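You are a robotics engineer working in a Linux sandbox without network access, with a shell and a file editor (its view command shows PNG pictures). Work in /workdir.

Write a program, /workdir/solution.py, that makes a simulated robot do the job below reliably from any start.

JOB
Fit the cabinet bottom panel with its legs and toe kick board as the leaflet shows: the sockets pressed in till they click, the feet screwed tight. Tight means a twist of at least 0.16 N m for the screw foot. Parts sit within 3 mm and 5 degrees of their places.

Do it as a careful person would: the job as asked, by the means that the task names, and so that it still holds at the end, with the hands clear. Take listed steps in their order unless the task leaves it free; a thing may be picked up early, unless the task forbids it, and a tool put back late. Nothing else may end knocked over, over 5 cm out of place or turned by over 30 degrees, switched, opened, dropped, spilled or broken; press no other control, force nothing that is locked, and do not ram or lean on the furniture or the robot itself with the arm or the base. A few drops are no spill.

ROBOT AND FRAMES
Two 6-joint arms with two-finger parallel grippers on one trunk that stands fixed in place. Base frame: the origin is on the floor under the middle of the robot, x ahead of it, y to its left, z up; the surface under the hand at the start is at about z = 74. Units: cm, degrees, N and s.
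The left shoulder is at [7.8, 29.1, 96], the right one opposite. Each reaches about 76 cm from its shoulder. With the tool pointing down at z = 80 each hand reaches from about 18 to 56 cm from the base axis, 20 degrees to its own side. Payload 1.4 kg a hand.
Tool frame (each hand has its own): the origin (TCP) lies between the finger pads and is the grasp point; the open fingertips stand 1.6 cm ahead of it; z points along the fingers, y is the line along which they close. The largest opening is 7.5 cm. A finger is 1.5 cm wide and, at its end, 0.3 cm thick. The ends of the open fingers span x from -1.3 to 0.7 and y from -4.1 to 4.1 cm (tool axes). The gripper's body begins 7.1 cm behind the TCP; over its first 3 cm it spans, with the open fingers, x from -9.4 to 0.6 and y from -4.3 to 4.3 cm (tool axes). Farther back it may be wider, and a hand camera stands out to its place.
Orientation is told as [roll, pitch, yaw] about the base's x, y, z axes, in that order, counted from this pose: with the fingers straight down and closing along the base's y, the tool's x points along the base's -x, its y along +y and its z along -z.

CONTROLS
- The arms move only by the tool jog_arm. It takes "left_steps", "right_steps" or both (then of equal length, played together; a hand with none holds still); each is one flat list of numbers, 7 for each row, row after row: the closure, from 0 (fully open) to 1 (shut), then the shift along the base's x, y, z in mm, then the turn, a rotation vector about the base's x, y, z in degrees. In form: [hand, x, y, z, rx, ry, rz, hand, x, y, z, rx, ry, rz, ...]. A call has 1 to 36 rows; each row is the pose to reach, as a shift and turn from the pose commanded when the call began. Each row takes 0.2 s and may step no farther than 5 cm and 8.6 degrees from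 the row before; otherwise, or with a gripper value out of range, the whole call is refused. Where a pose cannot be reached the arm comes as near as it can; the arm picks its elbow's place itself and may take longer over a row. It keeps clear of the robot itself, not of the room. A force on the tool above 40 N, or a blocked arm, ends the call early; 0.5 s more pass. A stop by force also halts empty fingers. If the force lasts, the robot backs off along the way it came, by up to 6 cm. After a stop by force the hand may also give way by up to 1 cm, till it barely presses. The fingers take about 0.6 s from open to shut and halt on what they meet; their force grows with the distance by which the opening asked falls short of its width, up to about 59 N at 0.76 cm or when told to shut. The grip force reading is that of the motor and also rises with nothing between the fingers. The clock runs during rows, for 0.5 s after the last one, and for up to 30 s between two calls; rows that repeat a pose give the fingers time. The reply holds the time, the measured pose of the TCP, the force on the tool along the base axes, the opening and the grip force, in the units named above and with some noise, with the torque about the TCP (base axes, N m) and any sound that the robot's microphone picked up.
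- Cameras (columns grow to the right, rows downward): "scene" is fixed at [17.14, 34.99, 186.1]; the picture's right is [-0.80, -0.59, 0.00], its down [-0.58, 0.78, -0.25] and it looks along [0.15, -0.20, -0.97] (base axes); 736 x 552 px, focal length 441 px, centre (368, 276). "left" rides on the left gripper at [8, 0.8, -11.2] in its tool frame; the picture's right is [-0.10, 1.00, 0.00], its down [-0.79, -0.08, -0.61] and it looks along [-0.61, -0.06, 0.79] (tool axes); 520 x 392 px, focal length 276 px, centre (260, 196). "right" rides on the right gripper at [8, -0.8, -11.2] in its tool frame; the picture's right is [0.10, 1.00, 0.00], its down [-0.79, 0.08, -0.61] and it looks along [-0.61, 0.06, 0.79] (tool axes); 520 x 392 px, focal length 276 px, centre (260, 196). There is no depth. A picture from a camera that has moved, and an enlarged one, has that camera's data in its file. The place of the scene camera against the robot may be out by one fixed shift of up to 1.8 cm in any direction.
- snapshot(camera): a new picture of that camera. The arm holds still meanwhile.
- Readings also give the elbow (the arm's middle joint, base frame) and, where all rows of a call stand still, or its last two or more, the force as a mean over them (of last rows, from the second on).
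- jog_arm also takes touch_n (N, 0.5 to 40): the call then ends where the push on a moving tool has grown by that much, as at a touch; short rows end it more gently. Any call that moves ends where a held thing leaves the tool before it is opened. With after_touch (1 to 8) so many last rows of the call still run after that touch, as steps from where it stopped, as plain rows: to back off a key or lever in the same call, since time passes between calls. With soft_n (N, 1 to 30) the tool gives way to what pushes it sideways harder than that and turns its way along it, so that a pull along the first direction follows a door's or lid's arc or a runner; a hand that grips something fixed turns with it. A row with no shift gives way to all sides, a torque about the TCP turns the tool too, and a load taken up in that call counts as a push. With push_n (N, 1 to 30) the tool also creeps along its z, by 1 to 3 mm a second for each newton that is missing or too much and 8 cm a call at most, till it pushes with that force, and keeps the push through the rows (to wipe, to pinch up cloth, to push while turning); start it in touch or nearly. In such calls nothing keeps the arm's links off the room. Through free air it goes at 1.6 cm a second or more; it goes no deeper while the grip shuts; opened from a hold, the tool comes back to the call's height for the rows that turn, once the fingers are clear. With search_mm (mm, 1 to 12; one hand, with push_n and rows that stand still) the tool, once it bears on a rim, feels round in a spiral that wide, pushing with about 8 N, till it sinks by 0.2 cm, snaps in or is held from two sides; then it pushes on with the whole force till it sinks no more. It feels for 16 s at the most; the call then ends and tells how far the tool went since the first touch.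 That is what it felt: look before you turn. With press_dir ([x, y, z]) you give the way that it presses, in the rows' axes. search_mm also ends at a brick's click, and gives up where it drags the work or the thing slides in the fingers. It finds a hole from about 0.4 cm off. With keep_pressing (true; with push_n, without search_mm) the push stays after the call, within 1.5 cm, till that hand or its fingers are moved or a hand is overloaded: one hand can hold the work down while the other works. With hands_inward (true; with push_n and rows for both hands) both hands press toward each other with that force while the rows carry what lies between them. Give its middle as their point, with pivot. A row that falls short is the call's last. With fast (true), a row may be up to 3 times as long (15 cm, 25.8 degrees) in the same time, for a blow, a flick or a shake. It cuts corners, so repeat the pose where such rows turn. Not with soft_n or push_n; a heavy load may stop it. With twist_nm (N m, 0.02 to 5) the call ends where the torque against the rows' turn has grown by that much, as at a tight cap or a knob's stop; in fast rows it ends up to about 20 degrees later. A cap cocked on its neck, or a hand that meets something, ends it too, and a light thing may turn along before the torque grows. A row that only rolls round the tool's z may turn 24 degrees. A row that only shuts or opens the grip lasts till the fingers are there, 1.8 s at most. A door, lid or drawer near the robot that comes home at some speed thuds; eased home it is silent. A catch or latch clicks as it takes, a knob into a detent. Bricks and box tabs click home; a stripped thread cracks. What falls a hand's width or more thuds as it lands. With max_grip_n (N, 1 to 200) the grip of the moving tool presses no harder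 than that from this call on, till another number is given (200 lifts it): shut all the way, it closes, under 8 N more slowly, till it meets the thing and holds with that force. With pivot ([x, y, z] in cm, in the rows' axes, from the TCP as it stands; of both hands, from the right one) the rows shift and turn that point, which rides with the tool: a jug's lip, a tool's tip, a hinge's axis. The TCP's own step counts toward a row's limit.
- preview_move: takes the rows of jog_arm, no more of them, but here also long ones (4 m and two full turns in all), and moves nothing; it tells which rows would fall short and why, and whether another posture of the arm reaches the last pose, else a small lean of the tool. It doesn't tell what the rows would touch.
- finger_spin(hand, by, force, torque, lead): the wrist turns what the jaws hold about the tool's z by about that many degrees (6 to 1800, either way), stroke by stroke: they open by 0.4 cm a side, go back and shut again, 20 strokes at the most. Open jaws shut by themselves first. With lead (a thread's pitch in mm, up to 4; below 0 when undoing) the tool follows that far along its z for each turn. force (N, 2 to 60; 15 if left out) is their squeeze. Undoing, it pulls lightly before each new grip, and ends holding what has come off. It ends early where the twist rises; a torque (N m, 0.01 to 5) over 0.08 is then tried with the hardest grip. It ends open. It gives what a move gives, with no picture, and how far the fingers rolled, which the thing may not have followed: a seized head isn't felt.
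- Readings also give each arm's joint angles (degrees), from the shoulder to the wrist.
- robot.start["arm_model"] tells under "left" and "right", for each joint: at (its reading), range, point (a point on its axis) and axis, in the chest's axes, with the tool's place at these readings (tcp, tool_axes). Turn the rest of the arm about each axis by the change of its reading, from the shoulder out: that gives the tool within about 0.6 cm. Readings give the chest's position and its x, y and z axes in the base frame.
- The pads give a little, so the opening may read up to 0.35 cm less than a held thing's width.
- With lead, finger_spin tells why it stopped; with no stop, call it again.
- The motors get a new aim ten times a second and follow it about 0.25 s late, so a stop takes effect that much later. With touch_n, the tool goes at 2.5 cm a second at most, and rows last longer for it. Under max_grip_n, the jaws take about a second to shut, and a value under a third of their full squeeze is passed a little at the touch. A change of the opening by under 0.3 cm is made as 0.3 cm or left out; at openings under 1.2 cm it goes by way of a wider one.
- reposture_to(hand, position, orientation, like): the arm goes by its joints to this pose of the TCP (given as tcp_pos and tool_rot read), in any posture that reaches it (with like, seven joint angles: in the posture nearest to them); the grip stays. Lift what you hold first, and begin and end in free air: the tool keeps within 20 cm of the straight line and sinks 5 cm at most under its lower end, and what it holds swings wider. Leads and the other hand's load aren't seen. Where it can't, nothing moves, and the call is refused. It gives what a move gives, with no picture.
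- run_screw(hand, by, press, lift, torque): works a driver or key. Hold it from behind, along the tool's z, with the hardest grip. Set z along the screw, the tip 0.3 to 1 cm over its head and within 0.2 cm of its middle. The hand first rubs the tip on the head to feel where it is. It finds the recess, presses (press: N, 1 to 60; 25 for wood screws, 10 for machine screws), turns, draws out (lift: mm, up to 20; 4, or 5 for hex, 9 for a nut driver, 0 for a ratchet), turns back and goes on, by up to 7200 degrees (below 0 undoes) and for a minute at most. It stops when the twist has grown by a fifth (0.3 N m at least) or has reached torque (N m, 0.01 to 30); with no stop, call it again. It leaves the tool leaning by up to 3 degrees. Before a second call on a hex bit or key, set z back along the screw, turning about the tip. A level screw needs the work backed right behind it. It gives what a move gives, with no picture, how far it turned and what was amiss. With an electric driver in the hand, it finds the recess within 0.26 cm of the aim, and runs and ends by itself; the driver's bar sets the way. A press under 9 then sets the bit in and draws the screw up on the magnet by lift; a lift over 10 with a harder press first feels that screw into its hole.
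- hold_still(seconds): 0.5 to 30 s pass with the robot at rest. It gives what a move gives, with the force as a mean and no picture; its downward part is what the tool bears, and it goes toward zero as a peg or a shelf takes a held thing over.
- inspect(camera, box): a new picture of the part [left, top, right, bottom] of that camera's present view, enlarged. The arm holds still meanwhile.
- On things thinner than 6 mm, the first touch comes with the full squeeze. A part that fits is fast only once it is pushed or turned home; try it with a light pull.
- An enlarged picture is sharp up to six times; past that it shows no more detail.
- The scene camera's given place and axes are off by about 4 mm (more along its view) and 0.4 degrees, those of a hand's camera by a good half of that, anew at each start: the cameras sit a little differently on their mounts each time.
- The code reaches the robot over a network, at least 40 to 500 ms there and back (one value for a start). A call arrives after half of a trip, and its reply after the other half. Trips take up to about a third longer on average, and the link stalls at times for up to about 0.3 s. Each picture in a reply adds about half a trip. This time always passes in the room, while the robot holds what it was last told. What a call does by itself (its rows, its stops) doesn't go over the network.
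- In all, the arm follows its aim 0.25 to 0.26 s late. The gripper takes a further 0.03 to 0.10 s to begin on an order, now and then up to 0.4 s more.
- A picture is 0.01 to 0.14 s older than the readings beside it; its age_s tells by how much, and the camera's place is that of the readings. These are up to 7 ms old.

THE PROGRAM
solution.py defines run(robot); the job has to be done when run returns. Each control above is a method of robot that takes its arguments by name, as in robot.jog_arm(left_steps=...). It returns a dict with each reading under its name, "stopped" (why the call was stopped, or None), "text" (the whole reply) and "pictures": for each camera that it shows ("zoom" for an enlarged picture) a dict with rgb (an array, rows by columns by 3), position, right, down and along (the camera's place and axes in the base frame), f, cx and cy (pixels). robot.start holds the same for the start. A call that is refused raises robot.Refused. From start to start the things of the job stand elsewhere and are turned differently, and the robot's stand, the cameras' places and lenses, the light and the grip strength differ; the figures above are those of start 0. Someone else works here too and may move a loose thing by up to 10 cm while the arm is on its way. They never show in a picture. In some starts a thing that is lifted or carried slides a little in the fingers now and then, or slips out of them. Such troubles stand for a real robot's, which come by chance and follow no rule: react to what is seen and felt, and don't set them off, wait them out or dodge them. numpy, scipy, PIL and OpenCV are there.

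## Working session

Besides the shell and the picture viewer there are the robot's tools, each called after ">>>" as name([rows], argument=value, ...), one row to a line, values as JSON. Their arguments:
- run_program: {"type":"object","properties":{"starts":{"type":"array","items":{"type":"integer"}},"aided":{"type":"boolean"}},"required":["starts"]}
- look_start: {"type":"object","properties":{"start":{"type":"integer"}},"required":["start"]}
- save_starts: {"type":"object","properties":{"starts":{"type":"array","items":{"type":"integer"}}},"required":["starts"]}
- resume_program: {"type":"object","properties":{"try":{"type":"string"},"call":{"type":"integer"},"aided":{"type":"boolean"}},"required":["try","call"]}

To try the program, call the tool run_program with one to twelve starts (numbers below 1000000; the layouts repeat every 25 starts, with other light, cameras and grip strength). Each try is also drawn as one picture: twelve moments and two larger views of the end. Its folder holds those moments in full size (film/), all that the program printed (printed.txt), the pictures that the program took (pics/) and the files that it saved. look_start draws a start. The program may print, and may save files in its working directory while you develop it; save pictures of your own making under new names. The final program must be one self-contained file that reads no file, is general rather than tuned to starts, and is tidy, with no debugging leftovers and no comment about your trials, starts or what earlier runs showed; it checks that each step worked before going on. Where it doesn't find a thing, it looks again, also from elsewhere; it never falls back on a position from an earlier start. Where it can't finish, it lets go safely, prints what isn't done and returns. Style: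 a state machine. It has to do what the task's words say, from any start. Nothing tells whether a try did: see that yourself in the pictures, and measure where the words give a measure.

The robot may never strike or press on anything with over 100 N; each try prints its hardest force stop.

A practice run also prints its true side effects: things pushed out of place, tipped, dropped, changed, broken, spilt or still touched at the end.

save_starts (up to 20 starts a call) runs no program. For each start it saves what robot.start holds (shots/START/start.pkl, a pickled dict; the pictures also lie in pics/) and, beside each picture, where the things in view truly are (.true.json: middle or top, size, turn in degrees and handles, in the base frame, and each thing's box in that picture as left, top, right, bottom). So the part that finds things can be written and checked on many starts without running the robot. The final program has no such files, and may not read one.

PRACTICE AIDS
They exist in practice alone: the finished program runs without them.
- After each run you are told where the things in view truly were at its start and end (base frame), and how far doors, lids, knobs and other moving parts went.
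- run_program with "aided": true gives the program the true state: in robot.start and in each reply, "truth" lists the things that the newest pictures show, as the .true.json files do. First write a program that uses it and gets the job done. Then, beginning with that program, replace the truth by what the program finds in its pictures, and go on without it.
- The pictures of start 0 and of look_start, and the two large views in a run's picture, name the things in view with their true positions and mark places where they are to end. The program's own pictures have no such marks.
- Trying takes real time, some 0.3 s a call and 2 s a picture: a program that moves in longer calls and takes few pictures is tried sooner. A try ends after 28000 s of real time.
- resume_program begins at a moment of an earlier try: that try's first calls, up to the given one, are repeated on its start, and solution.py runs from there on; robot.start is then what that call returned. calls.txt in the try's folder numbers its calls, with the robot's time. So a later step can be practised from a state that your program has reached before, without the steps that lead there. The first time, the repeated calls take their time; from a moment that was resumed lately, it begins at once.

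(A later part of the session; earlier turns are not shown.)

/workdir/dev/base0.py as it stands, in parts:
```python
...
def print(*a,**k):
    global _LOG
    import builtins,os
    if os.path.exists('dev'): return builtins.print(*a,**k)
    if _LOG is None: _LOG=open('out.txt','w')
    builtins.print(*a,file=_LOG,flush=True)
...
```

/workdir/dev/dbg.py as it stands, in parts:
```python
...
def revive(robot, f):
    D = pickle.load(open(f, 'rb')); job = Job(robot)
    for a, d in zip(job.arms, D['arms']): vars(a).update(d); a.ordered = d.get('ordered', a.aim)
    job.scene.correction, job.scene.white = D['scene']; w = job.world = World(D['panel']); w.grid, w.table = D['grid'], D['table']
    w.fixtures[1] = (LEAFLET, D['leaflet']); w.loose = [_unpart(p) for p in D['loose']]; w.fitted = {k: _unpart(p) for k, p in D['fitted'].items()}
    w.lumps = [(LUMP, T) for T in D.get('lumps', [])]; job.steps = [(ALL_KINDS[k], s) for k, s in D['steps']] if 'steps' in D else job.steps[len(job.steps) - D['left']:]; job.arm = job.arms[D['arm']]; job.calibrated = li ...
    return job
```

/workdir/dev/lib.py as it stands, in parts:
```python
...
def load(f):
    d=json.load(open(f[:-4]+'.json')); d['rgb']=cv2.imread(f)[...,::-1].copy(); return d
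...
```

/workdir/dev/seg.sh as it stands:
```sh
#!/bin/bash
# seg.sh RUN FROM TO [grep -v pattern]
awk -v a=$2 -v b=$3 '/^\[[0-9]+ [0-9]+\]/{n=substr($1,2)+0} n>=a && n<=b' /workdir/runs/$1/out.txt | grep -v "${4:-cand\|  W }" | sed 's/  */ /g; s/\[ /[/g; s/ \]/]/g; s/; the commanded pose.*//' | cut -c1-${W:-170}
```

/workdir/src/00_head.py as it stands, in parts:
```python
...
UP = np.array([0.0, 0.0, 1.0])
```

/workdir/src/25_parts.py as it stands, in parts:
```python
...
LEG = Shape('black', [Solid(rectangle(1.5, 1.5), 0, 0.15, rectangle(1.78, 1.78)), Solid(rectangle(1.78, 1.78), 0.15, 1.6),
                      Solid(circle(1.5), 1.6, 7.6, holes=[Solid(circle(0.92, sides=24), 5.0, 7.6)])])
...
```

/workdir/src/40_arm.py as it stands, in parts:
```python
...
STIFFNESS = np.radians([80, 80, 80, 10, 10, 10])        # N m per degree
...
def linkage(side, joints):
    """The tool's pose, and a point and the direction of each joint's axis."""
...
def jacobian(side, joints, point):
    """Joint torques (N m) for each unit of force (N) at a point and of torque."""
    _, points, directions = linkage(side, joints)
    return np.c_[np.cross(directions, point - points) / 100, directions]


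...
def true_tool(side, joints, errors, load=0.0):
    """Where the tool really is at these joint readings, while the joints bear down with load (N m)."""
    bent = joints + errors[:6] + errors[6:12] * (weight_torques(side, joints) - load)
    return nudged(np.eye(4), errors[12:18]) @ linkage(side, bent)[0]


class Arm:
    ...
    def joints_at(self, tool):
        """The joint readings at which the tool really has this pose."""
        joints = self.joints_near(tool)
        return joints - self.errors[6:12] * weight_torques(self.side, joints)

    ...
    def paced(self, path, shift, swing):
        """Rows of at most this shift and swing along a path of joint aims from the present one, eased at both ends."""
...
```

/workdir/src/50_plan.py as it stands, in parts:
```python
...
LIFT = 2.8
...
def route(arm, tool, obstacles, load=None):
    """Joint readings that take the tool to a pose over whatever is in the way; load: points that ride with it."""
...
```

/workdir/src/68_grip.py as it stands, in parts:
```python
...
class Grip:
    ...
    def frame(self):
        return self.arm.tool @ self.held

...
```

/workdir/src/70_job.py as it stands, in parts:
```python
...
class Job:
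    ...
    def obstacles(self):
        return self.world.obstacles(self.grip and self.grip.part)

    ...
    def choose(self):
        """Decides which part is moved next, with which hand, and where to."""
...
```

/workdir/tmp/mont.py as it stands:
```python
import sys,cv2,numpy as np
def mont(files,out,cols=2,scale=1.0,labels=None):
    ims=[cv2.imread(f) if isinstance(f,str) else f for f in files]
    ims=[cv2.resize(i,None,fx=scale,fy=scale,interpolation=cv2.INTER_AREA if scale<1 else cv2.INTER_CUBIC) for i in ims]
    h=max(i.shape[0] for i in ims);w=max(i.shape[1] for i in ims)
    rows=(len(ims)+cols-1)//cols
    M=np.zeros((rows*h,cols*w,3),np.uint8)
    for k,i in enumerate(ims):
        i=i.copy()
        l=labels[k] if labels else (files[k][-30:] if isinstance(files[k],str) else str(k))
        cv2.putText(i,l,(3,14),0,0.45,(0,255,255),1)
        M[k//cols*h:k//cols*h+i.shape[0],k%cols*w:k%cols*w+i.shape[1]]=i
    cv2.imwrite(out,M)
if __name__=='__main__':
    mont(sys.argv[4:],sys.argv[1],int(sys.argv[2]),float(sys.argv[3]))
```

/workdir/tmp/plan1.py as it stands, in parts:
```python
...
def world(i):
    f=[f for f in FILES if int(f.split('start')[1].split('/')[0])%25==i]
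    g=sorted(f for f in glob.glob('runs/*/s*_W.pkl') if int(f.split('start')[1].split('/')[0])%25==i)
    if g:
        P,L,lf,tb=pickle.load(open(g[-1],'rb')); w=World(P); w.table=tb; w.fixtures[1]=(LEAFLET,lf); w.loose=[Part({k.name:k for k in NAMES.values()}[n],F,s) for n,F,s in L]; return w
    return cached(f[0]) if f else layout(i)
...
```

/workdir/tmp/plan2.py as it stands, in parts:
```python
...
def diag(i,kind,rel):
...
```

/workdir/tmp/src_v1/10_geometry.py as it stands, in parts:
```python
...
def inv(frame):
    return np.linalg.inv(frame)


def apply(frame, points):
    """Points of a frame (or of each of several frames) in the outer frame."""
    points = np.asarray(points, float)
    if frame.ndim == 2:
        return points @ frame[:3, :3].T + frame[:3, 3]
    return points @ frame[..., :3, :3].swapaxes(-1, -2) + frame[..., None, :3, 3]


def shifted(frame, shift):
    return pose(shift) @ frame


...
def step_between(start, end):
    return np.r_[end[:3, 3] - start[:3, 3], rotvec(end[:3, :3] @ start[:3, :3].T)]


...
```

View /workdir/runs/024_start10/film.png

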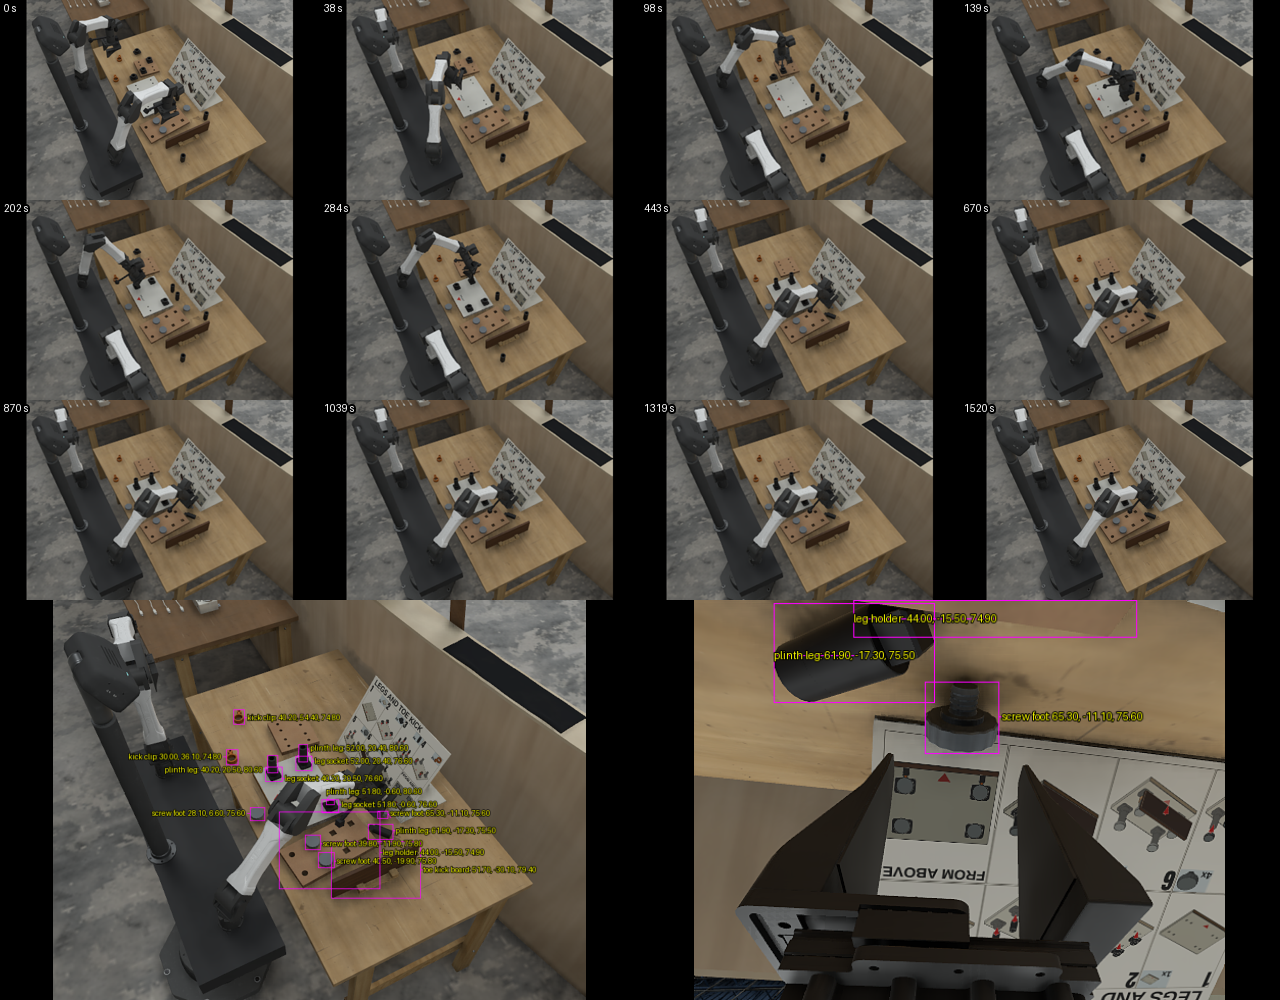

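```bash
cd /workdir && sed -n 183,192p runs/024_start10/calls.txt | cut -c1-900; ls runs/024_start10/s01[6-9]*; ls runs/024_start10/k018* runs/024_start10/k022*; cat dev/lib.py
```

```text
183 344.6 s jog_arm
184 345.9 s jog_arm
185 346.1 s snapshot
186 349.2 s jog_arm
187 350.6 s jog_arm
188 352.1 s jog_arm
189 353.4 s jog_arm
190 355.4 s jog_arm
191 356.9 s jog_arm
192 358.8 s jog_arm
runs/024_start10/s0173_J.pkl
runs/024_start10/s0176_J.pkl
runs/024_start10/s0179_J.pkl
runs/024_start10/s0181_Vpick.pkl
runs/024_start10/s0197_J.pkl
runs/024_start10/s0199_Vpick.pkl
runs/024_start10/k0181_pick.jpg
runs/024_start10/k0185_hand.jpg
runs/024_start10/k0220_pick.jpg
runs/024_start10/k0222_panel.jpg
runs/024_start10/k0222_world.jpg
runs/024_start10/k0224_pick.jpg
runs/024_start10/k0226_panel.jpg
runs/024_start10/k0226_world.jpg
runs/024_start10/k0228_pick.jpg
import os,glob,json,pickle,sys,time
os.chdir('/workdir'); sys.path.insert(0,'tmp')
for _f in sorted(glob.glob('src/*.py')): exec(compile(open(_f).read(),_f,'exec'))
np.set_printoptions(precision=2,suppress=True,linewidth=170)
from mont import mont
def load(f):
    d=json.load(open(f[:-4]+'.json')); d['rgb']=cv2.imread(f)[...,::-1].copy(); return d
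def guess_white(rgb):
    im=rgb.reshape(-1,3).astype(float)+1; a=np.log(im[:,0]/im[:,1]);b=np.log(im[:,2]/im[:,1])
    wood=(b<-.2)&(b>-.55)&(a>.02)&(a<.25)&(im.mean(1)>55)
    return np.percentile(im[wood],60,axis=0)/(np.exp([.18,0,-.33])*.70)
def overlay(view,items,k=2,box=None,gam=.6,hidden=None):
    im=(255*(view.rgb/255)**gam).astype('uint8')[...,::-1].copy()
    if hidden is not None: im[hidden>0,0]=160
    o=np.zeros(2)
    if box is not None:
        o=np.array(box[:2],int); im=cv2.warpAffine(im,np.float32([[1,0,-o[0]],[0,1,-o[1]]]),(int(box[2]-box[0]),int(box[3]-box[1])))
    im=cv2.resize(im,None,fx=k,fy=k,interpolation=cv2.INTER_CUBIC)
    for sh,T in items:
        P,_,ol=sh.seen_from(apply(inv(T),view.eye))
        for p,s in zip((view.project(apply(T,P))-o)*k-.5,ol):
            if abs(p).max()<5000: cv2.circle(im,tuple(int(x) for x in p*8),7,(0,0,255) if s else (0,255,0),-1,cv2.LINE_AA,3)
    return im
def crop(view,sh,T,size=380,pad=1.25,**k):
    uv=view.project(apply(T,sh.corners)); c=(uv.min(0)+uv.max(0))/2; r=int(np.ptp(uv,axis=0).max()*pad/2)+2
    c=c.astype(int); return cv2.resize(overlay(view,[(sh,T)],size/(2*r),[c[0]-r,c[1]-r,c[0]+r,c[1]+r],**k),(size,size))
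exec(open('dev/dbg.py').read())
```

```bash
cd /workdir && cat > tmp/r10.py <<'E'
exec(open('dev/lib.py').read())
class R:
    start={n+k:v for n in('left','right') for k,v in (('_tool_rot',[0,0,0]),('_tcp_pos',[30,0,100]),('_grip_width',7),('_wrist_torque',[0,0,0]))}
J=revive(R(),'runs/024_start10/s0179_J.pkl'); J.choose()
m,p,a=J.move,J.part,J.move.arm
t0=shifted(p.frame@m.grip,LIFT*UP); a.joints=a.aim=a.ordered=a.joints_at(t0); a.width=2.9; a.closure=1
end=shifted(m.target@m.grip,4.8*UP)
path=route(a,end,J.world.obstacles(p),apply(inv(m.grip),LEG.points[::8]))
rows=a.paced(path,4,7.5)
for j in [a.joints]+rows: print(j,linkage(a.side,j)[0][:3,3],true_tool(a.side,j,a.errors)[:3,3])
print(J.world.fixtures[1][1])
E
python tmp/r10.py; ls runs/024_start10/film | head -20; python tmp/mont.py tmp/a.jpg 2 0.6 runs/024_start10/k0185_hand.jpg runs/024_start10/k0220_pick.jpg
```

```text
  move leg [ 68.78 -24.05  77.78] lean 0 False right (3.0, (-0.5, 0.1), 6.0, 0) tilt 38 cost 2.3 True [38.86 20.38 76.8 ]
[  7.81  64.84  44.32  29.82 103.32  19.14] [ 69.31 -23.76  84.08] [ 68.33 -23.94  82.56]
[  7.81  64.39  41.46  33.14 103.32  19.14] [ 69.31 -23.76  85.72] [ 68.34 -23.94  84.2 ]
[  7.81  64.53  35.66  38.79 103.32  19.14] [ 69.31 -23.76  88.15] [ 68.37 -23.93  86.63]
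[  7.81  65.83  29.22  43.94 103.32  19.14] [ 69.32 -23.76  89.86] [ 68.4  -23.92  88.34]
[ 10.06  66.97  24.24  47.75 102.15  17.59] [ 68.88 -21.08  91.  ] [ 67.99 -21.32  89.49]
[ 13.14  67.73  20.95  50.24 100.54  15.47] [ 68.11 -17.44  91.72] [ 67.24 -17.8   90.2 ]
[16.27 67.14 21.29 50.45 98.91 13.31] [ 67.11 -13.8   92.04] [ 66.25 -14.28  90.53]
[19.43 65.54 24.29 49.01 97.27 11.14] [ 65.89 -10.22  92.09] [ 65.04 -10.82  90.57]
[22.59 64.12 27.04 47.63 95.62  8.96] [64.46 -6.71 92.09] [63.63 -7.44 90.56]
[25.75 62.89 29.41 46.45 93.97  6.78] [62.81 -3.29 92.09] [62.01 -4.15 90.54]
[28.93 61.78 31.56 45.37 92.31  4.59] [60.97  0.02 92.09] [60.2  -0.96 90.53]
[32.11 60.75 33.55 44.37 90.65  2.4 ] [58.93  3.21 92.09] [58.2   2.11 90.52]
[35.3  59.79 35.43 43.42 88.99  0.2 ] [56.69  6.27 92.09] [56.02  5.05 90.5 ]
[38.49 58.86 37.23 42.5  87.32 -2.  ] [54.28  9.19 92.09] [53.67  7.86 90.48]
[41.69 57.98 38.96 41.61 85.65 -4.2 ] [51.69 11.96 92.09] [51.15 10.52 90.47]
[44.9  57.13 40.64 40.74 83.98 -6.41] [48.94 14.57 92.09] [48.47 13.02 90.45]
[48.11 56.28 42.44 39.74 82.3  -8.62] [46.04 17.   92.04] [45.65 15.35 90.37]
[ 51.32  55.43  44.66  38.34  80.63 -10.84] [42.99 19.25 91.82] [42.69 17.5  90.13]
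[ 54.54  54.62  47.04  36.74  78.95 -13.05] [39.83 21.3  91.49] [39.61 19.46 89.78]
[ 55.43  54.37  50.26  33.74  78.49 -13.66] [38.93 21.83 90.28] [38.74 19.95 88.57]
[ 55.43  54.49  52.2   31.7   78.49 -13.66] [38.93 21.83 89.34] [38.74 19.94 87.63]
[ 55.43  54.53  52.68  31.17  78.49 -13.66] [38.93 21.83 89.09] [38.74 19.94 87.38]
[[ 0.86 -0.06  0.51 67.76]
 [ 0.05  1.    0.03  4.02]
 [-0.52 -0.    0.86 74.96]
 [ 0.    0.    0.    1.  ]]
00_0s.png
01_38s.png
02_98s.png
03_139s.png
04_202s.png
05_284s.png
06_443s.png
07_670s.png
08_870s.png
09_1039s.png
10_1319s.png
11_1520s.png
```

View /workdir/tmp/a.jpg

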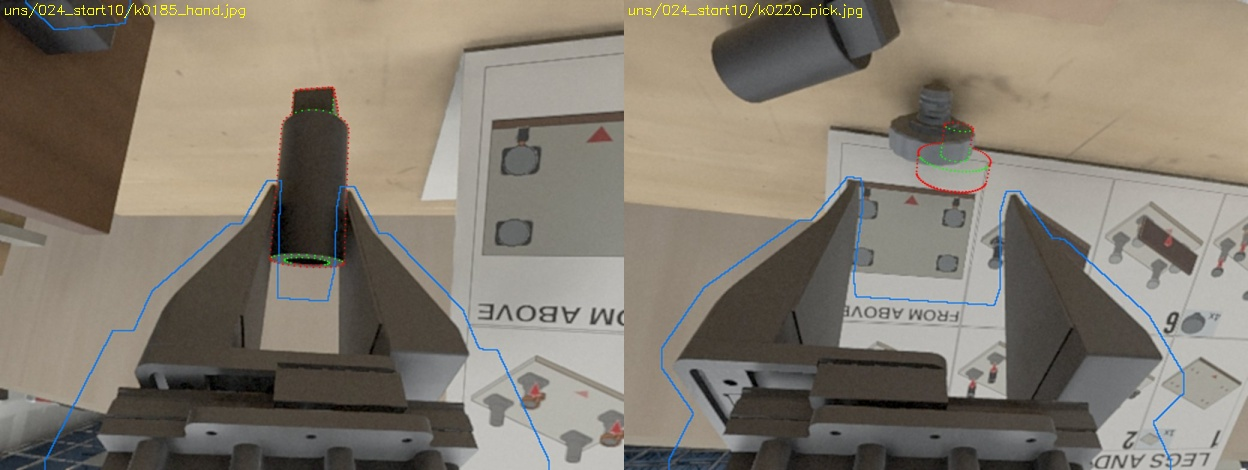

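```bash
cd /workdir && W=200 dev/seg.sh 024_start4 319 362 "==\|  W \|panel \[[-0-9 ]*\.[0-9 ]*[-0-9. ]*\] [01]" | head -70; ls runs/024_start4/k03[2-5]*
```

```text
[320 629] verify 0.80 1.00 [35.15 11.01 85.7] TRUE [34.8, 9.5, 85.7] yaw -7.0 tilt 0 panel [39.6, 20.0] -90.0
[320 629] move board [39.43 -24.53 78.7] lean 0 False right (1.2, (-1.0, -1.0), 8.4, 0) tilt 15 cost 4.3 False [39.48 -0.98 75.8]
[322 634] measure [-0.18 0.38 0.42 0.09 -0.05 -0.35] 0.84 0.97 0.85 [39.25 -24.16 79.13] TRUE [38.7, -24.8, 79.4] yaw 5.0 tilt 0
[322 634] facing [1.09 -0.35]
[322 634] yaw 4.7
[322 634] move board [39.23 -24.17 79.13] lean 0 False right (1.2, (-1.0, -1.0), 8.4, 0) tilt 15 cost 4.3 False [39.48 -0.98 75.8]
[324 638] seen [-0. -0.02 -0. -0.01 0.01 0.23] 0.93 0.73 0.69 TRUE [38.7, -24.8, 79.4] yaw 5.0 tilt 0
[326 642] grasp [0.05 -0. -0.03 0. -0.07 -0.19] 1.16 [0.01 -0. -0.09 0.09 0.04 -0.16]
[327 644] lifted [-0.06 0.12 -0.08 -0.15 0.44 -0.02] F -1.1
[328 644] inhand [0.01 -0.02 -0.01 -0.02 -0.02 0.08] tight 1.00 0.12 0.65 loose 1.00 [0.1 -0. -0.03 0.11 -1.19 -0.08]
[329 647] arrived [-0.12 0.12 0.14 0.22 0.24 0.24] [2] [39.81 33.01 83.94 51.78 97.87 37.35]
[330 647] inhand [0. -0. -0.01 -0.03 -0.02 -0.13] tight 0.96 0.13 0.62 loose 1.00 [-0. 0.02 -0.12 -0.02 -0. -0.07]
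[332 651] press -0.10 2 -> [-0.05 -0.16 -0.12 -0.38 0.16 -0.05] F 1.1 1.16
[333 653] press -0.12 0 -> [-0.04 -0.21 -0.08 -0.01 0. -0.05] F -0.0 1.16
[336 657] put 0.43 [39.48 -0.98 80.6] TRUE [39.1, -1.8, 80.6] yaw 0.0 tilt 0
[336 657] move board [39.48 -0.98 80.6] lean 0 False left (1.2, (-1.0, -1.0), 8.4, 0) tilt 15 cost 0.2 True [29.73 21.5 75.8]
[338 660] measure [-0.03 -0.44 -0.26 -0.14 -0.03 0.13] 0.98 1.00 0.74 [39.45 -1.41 80.34] TRUE [39.1, -1.8, 80.6] yaw 0.0 tilt 0
[338 660] facing [-0.36 -0.49]
[338 660] yaw 0.1
[338 660] move board [39.45 -1.42 80.34] lean 0 False left (1.2, (-1.0, -1.0), 8.4, 0) tilt 15 cost 0.2 True [29.73 21.5 75.8]
[340 663] measure [0.16 -0.13 0. -0.1 -0.01 -0.29] 0.98 1.00 0.72 [39.61 -1.54 80.34] TRUE [39.1, -1.8, 80.6] yaw 0.0 tilt 0
[340 663] facing [-0.35 -0.45]
[340 663] yaw -0.2
[340 663] move board [39.61 -1.55 80.34] lean 0 False left (1.2, (-1.0, -1.0), 8.4, 0) tilt 15 cost 0.2 True [29.73 21.5 75.8]
[342 665] measure [-0.06 0.01 0. -0.11 -0.02 0.02] 0.97 1.00 0.74 [39.55 -1.53 80.35] TRUE [39.1, -1.8, 80.6] yaw 0.0 tilt 0
[342 665] facing [-0.41 -0.5]
[342 665] yaw -0.1
[342 665] move board [39.55 -1.54 80.35] lean 0 False left (1.2, (-1.0, -1.0), 8.4, 0) tilt 15 cost 0.2 True [29.73 21.5 75.8]
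[346 675] seen [-0.01 -0.03 0. -0.53 -0.01 0.14] 0.80 0.69 0.30 TRUE [39.1, -1.8, 80.6] yaw 0.0 tilt 0
[348 678] cand board [60.42 -1.65 78.8] 0.58 lean 0 False
[348 678] facing [-0.06 -0.56]
[348 678] cand board [60.96 -1.6 79.13] 0.57 lean 1 False
[348 678] cand board [63.14 -1.6 79.05] 0.57 lean 1 False
[348 678] cand board [31.07 -2.9 78.91] 0.19 lean 0 False
[348 678] missing {}
[348 678] move board [60.42 -1.65 78.8] lean 0 False right (1.2, (-1.0, -1.0), 8.4, 0) tilt 22 cost 9.5 False [37.2 -8.45 75.8]
[350 683] measure [-5.94 -1.51 0. -0. -0. -6.] 0.00 0.46 0.00 [54.48 -3.16 78.8] TRUE [39.1, -1.8, 80.6] yaw 0.0 tilt 0 panel [39.6, 20.0] -90.0
[352 686] gone leg holder [42.18 -7.46 74.78] 0.16885435648639188 1.5339275041505256
[352 686] cand board [40.3 -2.51 79.1] 0.70 lean 1 False
[352 686] facing [0.58 -0.42]
[352 686] cand board [39.23 -0.45 78.81] 0.44 lean 0 False
[352 686] cand board [30.27 -8.4 78.81] 0.23 lean 0 False
[352 686] cand leg holder [42.55 -8. 74.88] 0.32 lean 0 False
[352 686] cand leg holder [42.87 -11.17 74.9] 0.23 lean 0 False
[352 686] cand leg holder [38.8 -10.05 74.9] 0.22 lean 0 False
[352 686] cand leg holder [30.89 -8.33 74.9] 0.18 lean 0 False
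[352 686] missing {'leg holder': 1}
[352 686] move board [40.3 -2.51 79.1] lean 1 False left (1.2, (-1.0, -1.0), 8.4, 0) tilt 15 cost 0.2 True [29.97 21.62 75.8]
[354 691] measure [-1.23 0.11 0.47 -0.23 -0.17 0.03] 0.76 1.00 0.58 [39.06 -2.38 79.57] TRUE [39.1, -1.8, 80.6] yaw 0.0 tilt 0
[354 691] facing [0.61 -0.6]
[354 691] yaw -0.2
[354 691] move board [39.03 -2.29 79.57] lean 0 False left (1.2, (-1.0, -1.0), 8.4, 0) tilt 15 cost 0.2 True [29.97 21.62 75.8]
[356 695] seen [-0.01 0.8 0.01 -0.01 -0.01 0.16] 0.53 0.71 0.24 TRUE [39.1, -1.8, 80.6] yaw 0.0 tilt 0
[358 698] cand board [45.02 -2.43 79.25] 0.51 lean 1 False
[358 698] facing [-0.7 -1.09]
[358 698] cand board [41.97 -2.47 79.23] 0.51 lean 1 False
[358 698] cand board [38.64 -1.57 78.79] 0.29 lean 0 False
[358 698] cand board [66.97 -1.91 78.79] 0.27 lean 1 False
[358 698] cand leg holder [43.41 -8.55 74.9] 0.40 lean 0 False
[358 698] missing {'leg holder': 1}
[358 698] move board [45.02 -2.43 79.25] lean 1 False left (1.2, (-1.0, -1.0), 8.4, 0) tilt 15 cost 0.6 True [29.94 21.45 75.8]
[360 704] measure [-4.35 0.1 -0.17 -0.27 0.06 -0.19] 0.81 1.00 0.63 [40.68 -2.31 79.08] TRUE [39.1, -1.8, 80.6] yaw 0.0 tilt 0
[360 704] facing [0.52 -0.59]
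[360 704] yaw -0.2
[360 704] move board [40.64 -2.23 79.08] lean 0 False left (1.2, (-1.0, -1.0), 8.4, 0) tilt 15 cost 0.2 True [29.94 21.45 75.8]
[362 707] seen [-0.01 0.82 0. -0. 0. 0.34] 0.67 0.53 0.24 TRUE [39.1, -1.8, 80.6] yaw 0.0 tilt 0
runs/024_start4/k0320_panel.jpg
runs/024_start4/k0320_verify.jpg
runs/024_start4/k0322_measure.jpg
runs/024_start4/k0324_pick.jpg
runs/024_start4/k0328_hand.jpg
runs/024_start4/k0330_hand.jpg
runs/024_start4/k0336_put.jpg
runs/024_start4/k0338_measure.jpg
runs/024_start4/k0340_measure.jpg
runs/024_start4/k0342_measure.jpg
runs/024_start4/k0346_pick.jpg
runs/024_start4/k0348_panel.jpg
runs/024_start4/k0348_world.jpg
runs/024_start4/k0350_measure.jpg
runs/024_start4/k0352_panel.jpg
runs/024_start4/k0352_world.jpg
runs/024_start4/k0354_measure.jpg
runs/024_start4/k0356_pick.jpg
runs/024_start4/k0358_panel.jpg
runs/024_start4/k0358_world.jpg
```

```bash
cd /workdir/runs/024_start4 && python ../../tmp/mont.py ../../tmp/a.jpg 3 0.5 k0322_measure.jpg k0324_pick.jpg k0336_put.jpg k0338_measure.jpg k0340_measure.jpg k0346_pick.jpg
```

```text
(no output)
```

View /workdir/tmp/a.jpg

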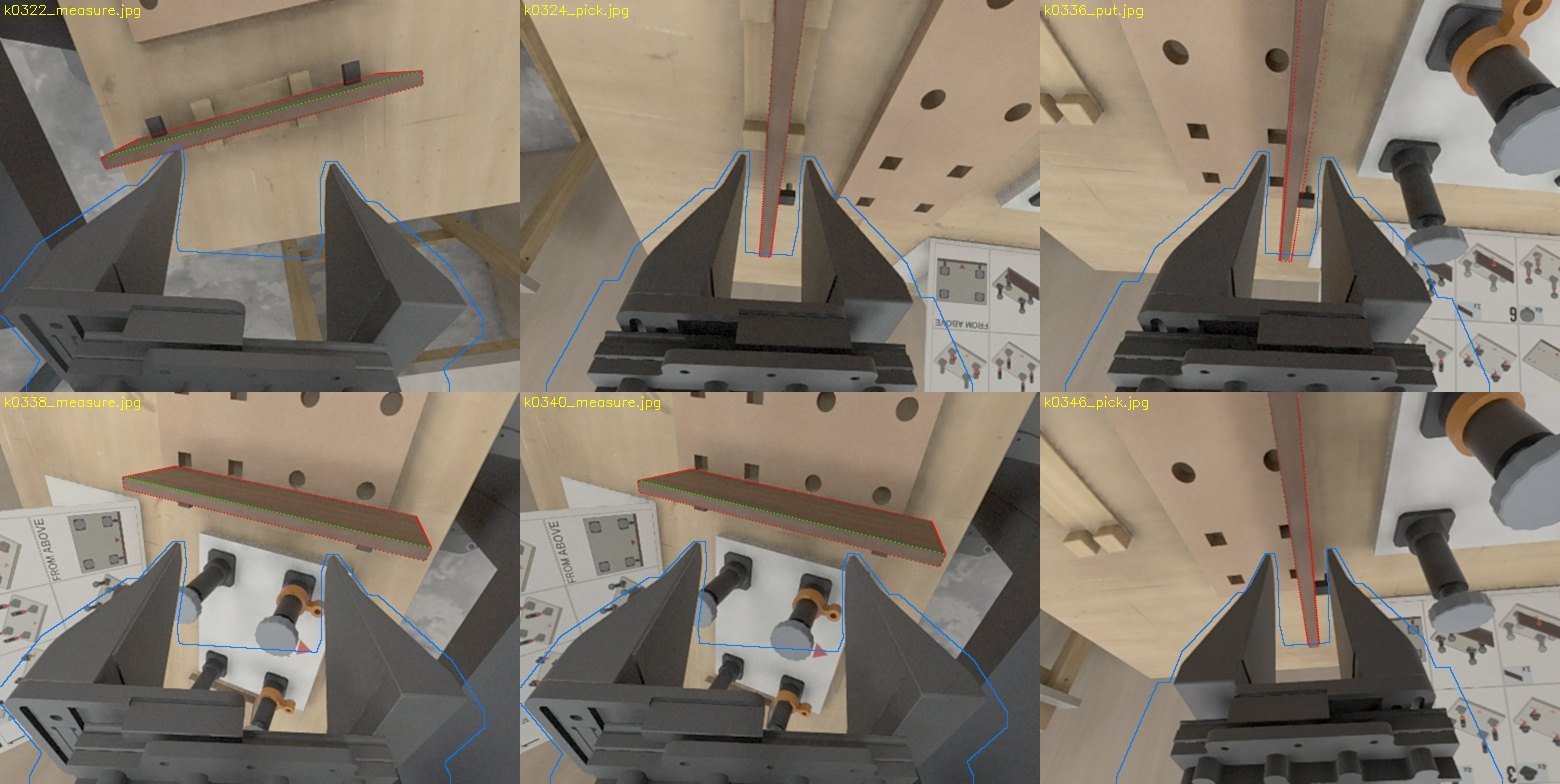

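```bash
cd /workdir && W=170 dev/seg.sh 024_start5 264 280 "==\|  W \|cand\|panel \[[-0-9 ]*\.[0-9 ]*[-0-9. ]*\] [01]" | head -16; W=170 dev/seg.sh 024_start9 228 243 "==\|  W \|cand\|panel \[[-0-9 ]*\.[0-9 ]*[-0-9. ]*\] [01]" | head -12;  W=170 dev/seg.sh 024_start3 242 256 "==\|  W \|cand\|panel \[[-0-9 ]*\.[0-9 ]*[-0-9. ]*\] [01]" | head -12
cat > tmp/give.py <<'E'
import re,glob,numpy as np
np.set_printoptions(precision=3,suppress=True)
def vec(s): return np.array([float(x) for x in s.split()])
R={}
for f in sorted(glob.glob('runs/024*/out.txt')):
    prev=None; step=None
    for l in open(f):
        m=re.search(r"== (\w+) \('(\w+)', (\d)\)",l)
        if m: state=m[1]; step=m[2],int(m[3])
        if 'snap' in l: prev=None; continue
        m=re.search(r'(work|press \S+ (\d+)) -> \[([^\]]*)\] F (\S+)',l)
        if m:
            cur=(vec(m[3]),float(m[4]),m[2])
            if prev and cur[1]>prev[1]+2.5 and prev[1]>1.5 and abs(cur[0][2]-prev[0][2])<.35: R.setdefault((step[0],cur[2]),[]).append((cur[0]-prev[0])/(cur[1]-prev[1]))
            prev=cur
        elif 'off' in l or 'grasp' in l: prev=None
for k,r in R.items(): print(k,len(r),np.median(r,0),np.std(r,0)[:3])
E
python tmp/give.py
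```

```text
[264 528] verify 0.86 0.95 [44.38 -19.67 80.6] TRUE [44.5, -20.2, 80.6] yaw 90.0 tilt 0 panel [49.2, -9.6] -90.0
[264 528] move clip [34.68 13.01 74.7] lean 0 False left (4.0, (-0.15, 0.9), 0.8, 0.2) tilt 15 cost 3.0 True [44.31 1.33 78.4]
[267 536] seen [0.09 0.03 0.01 0.19 -0.07 0.46] 0.92 1.00 0.85 TRUE [34.9, 12.7, 74.8] yaw -23.0 tilt 0
[269 539] grasp [-0.05 0.03 -0.02 -0.15 -0.06 0.29] 0.0 [-0.13 0.07 -0.13 0.11 0.06 -0.24]
[269 539] SETBACK the fingers missed the clip
[276 549] missing {}
[276 549] move clip [42.44 13.89 74.69] lean 0 False left (4.0, (-0.15, 0.9), 0.8, 0.2) tilt 15 cost 3.0 True [44.01 1.22 78.4]
[278 552] seen [0.2 0.12 0.07 0.13 -0.18 -0.09] 0.92 1.00 0.85 TRUE [42.7, 13.4, 74.8] yaw -24.0 tilt 0
[280 556] grasp [-0.13 0.04 0.03 -0.13 0.16 0.23] 3.78 [-0.07 0.03 0.05 -0.06 -0.02 -0.08]
[228 394] verify 0.67 0.59 [33.84 19. 79.2] TRUE [33.5, 20.4, 79.2] yaw -90.0 tilt 0 panel [39.5, 9.8] -90.0
[228 394] move clip [27.93 40.83 74.78] lean 0 False left (4.0, (-0.15, 0.9), 0.8, 0.2) tilt 15 cost 2.6 True [35.22 -1.76 78.4]
[230 397] seen [0.42 0.49 -0.01 -0.48 -0.05 0.31] 0.96 1.00 0.88 TRUE [27.7, 41.8, 74.8] yaw -104.0 tilt 0
[232 400] grasp [0.03 0. 0.01 0.24 0.05 -0.26] 0.0 [0.02 -0.06 -0. 0.1 0.08 -0.19]
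[232 400] SETBACK the fingers missed the clip
[239 408] missing {}
[239 408] move clip [26.7 33.15 74.89] lean 0 False left (4.0, (-0.15, 0.9), 0.8, 0.2) tilt 15 cost 1.9 True [35.12 -1.67 78.4]
[241 412] seen [0.21 0.29 -0.09 -0.49 0.23 0.16] 0.98 1.00 0.89 TRUE [26.3, 34.1, 74.8] yaw -118.0 tilt 0
[243 416] grasp [-0. 0.07 -0.04 0.38 -0.11 -0.28] 3.77 [-0.05 -0.04 -0.05 0.08 0.2 -0.08]
[242 523] verify 0.82 0.73 [48.21 -4.33 80.6] TRUE [49.8, -4.1, 80.6] yaw 1.0 tilt 0 panel [42.5, 6.3] -89.0
[242 523] move leg [46.67 -32.56 75.52] lean 90 False right (3.0, (-0.15, 0.9), 4.2, 0) tilt 7 cost 7.8 False [41.38 4.16 77.29]
[244 533] seen [-0.09 -0.01 -0.4 -10.65 -0.02 -1.72] 0.79 1.00 0.89 TRUE [48.1, -32.6, 75.9] yaw 42.0 tilt 79
[245 535] grasp [0.23 -0.1 1.09 0.25 -0.42 -0.06] 4.83 [0.23 -0.1 1.09 0.25 -0.42 -0.06]
[245 535] SETBACK the fingers missed the leg
[252 546] missing {}
[252 546] move leg [46.79 -32.18 75.43] lean 90 False right (3.0, (-0.15, 0.9), 4.2, 0) tilt 8 cost 7.9 False [40.14 3.24 77.28]
[254 558] seen [-0.15 -0.37 -0.28 -11.33 -0.93 1.16] 0.62 0.88 0.82 TRUE [48.4, -32.6, 75.9] yaw 47.0 tilt 78
[256 562] grasp [0.01 0.02 0.01 0.07 -0.47 0.] 2.86 [-0.02 0.01 0.02 0.06 -0.37 -0.03]
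('socket', '11') 20 [ 0.011 -0.011  0.008 -0.017 -0.022  0.002] [0.009 0.015 0.026]
('socket', '18') 24 [ 0.002 -0.007 -0.014  0.     0.02  -0.006] [0.01  0.011 0.013]
('leg', '4') 2 [ 0.045 -0.013  0.04   0.023 -0.179 -0.09 ] [0.014 0.021 0.01 ]
('leg', '7') 4 [ 0.024  0.021  0.03   0.046 -0.044 -0.033] [0.01  0.006 0.004]
('leg', '12') 5 [ 0.023  0.013  0.027  0.005 -0.047 -0.013] [0.023 0.018 0.012]
('foot', '5') 17 [ 0.018  0.     0.024 -0.021  0.045  0.009] [0.023 0.022 0.018]
```

```bash
cd /workdir && cat > tmp/g2.py <<'E'
exec(open('dev/lib.py').read())
for run,side,j in [('024_start9',1,[33.94,41.87,61.78,57.18,86.9,5.25]),('024_start11',1,[45.07,57.34,48.08,51.16,103.64,30.13]),('024_start7',0,[10,10,105,50,90,0]),('024_start8',0,[14.83,27.66,84.65,53.48,83.58,-28.88])]:
    D=pickle.load(open(sorted(glob.glob('runs/%s/s*_J.pkl'%run))[0],'rb')); a=D['arms'][side]; e=a['errors']; j=np.array(j,float); s=a['side']
    T=true_tool(s,j,e); Jc=jacobian(s,j,T[:3,3]+[0,0,-2]); load=Jc[:,:3]@[0,0,-1.]
    print(e[6:12],'give/N',step_between(T,true_tool(s,j,e,load))[:5]*10/10,'load',load)
    for k in (1,2,3): ee=e.copy(); ee[6:12]=0; ee[6+k]=e[6+k]; print('    ',k,1000*step_between(true_tool(s,j,ee),true_tool(s,j,ee,load))[:3])
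    C=Jc[:,:3].T@np.diag(1/(STIFFNESS*180/np.pi))@Jc[:,:3]*100; print('   servo compliance cm/N',np.diag(C))
E
python tmp/g2.py
```

```text
[0.07 0.1  0.06 0.52 0.64 0.6 ] give/N [ 0.01  0.01  0.05  0.05 -0.07] load [ 0.    0.47  0.29  0.04  0.01 -0.  ]
     1 [ 2.67  1.83 38.59]
     2 [5.65 3.93 8.89]
     3 [6.77 4.71 1.7 ]
   servo compliance cm/N [0.74 0.68 0.39]
[0.07 0.11 0.05 0.62 0.77 0.6 ] give/N [ 0.02  0.02  0.07  0.08 -0.08] load [ 0.    0.54  0.31  0.06 -0.01 -0.  ]
     1 [ 6.7   7.63 55.66]
     2 [4.86 5.09 9.81]
     3 [10.64 10.88  5.11]
   servo compliance cm/N [0.72 0.78 0.52]
[0.07 0.12 0.08 0.71 0.61 0.6 ] give/N [ 0.02 -0.01  0.03 -0.02 -0.07] load [ 0.    0.32  0.27  0.02  0.01 -0.  ]
     1 [ 1.67 -0.39 20.83]
     2 [10.03 -1.92  9.96]
     3 [ 6.96 -1.31  0.87]
   servo compliance cm/N [0.8  0.51 0.22]
[0.07 0.1  0.05 0.6  0.5  0.6 ] give/N [ 0.01 -0.    0.03 -0.01 -0.05] load [ 0.    0.37  0.25 -0.   -0.   -0.  ]
     1 [ 2.88 -0.92 26.65]
     2 [ 5.9  -1.63  6.26]
     3 [-0.1   0.03 -0.01]
   servo compliance cm/N [0.8  0.56 0.25]
```

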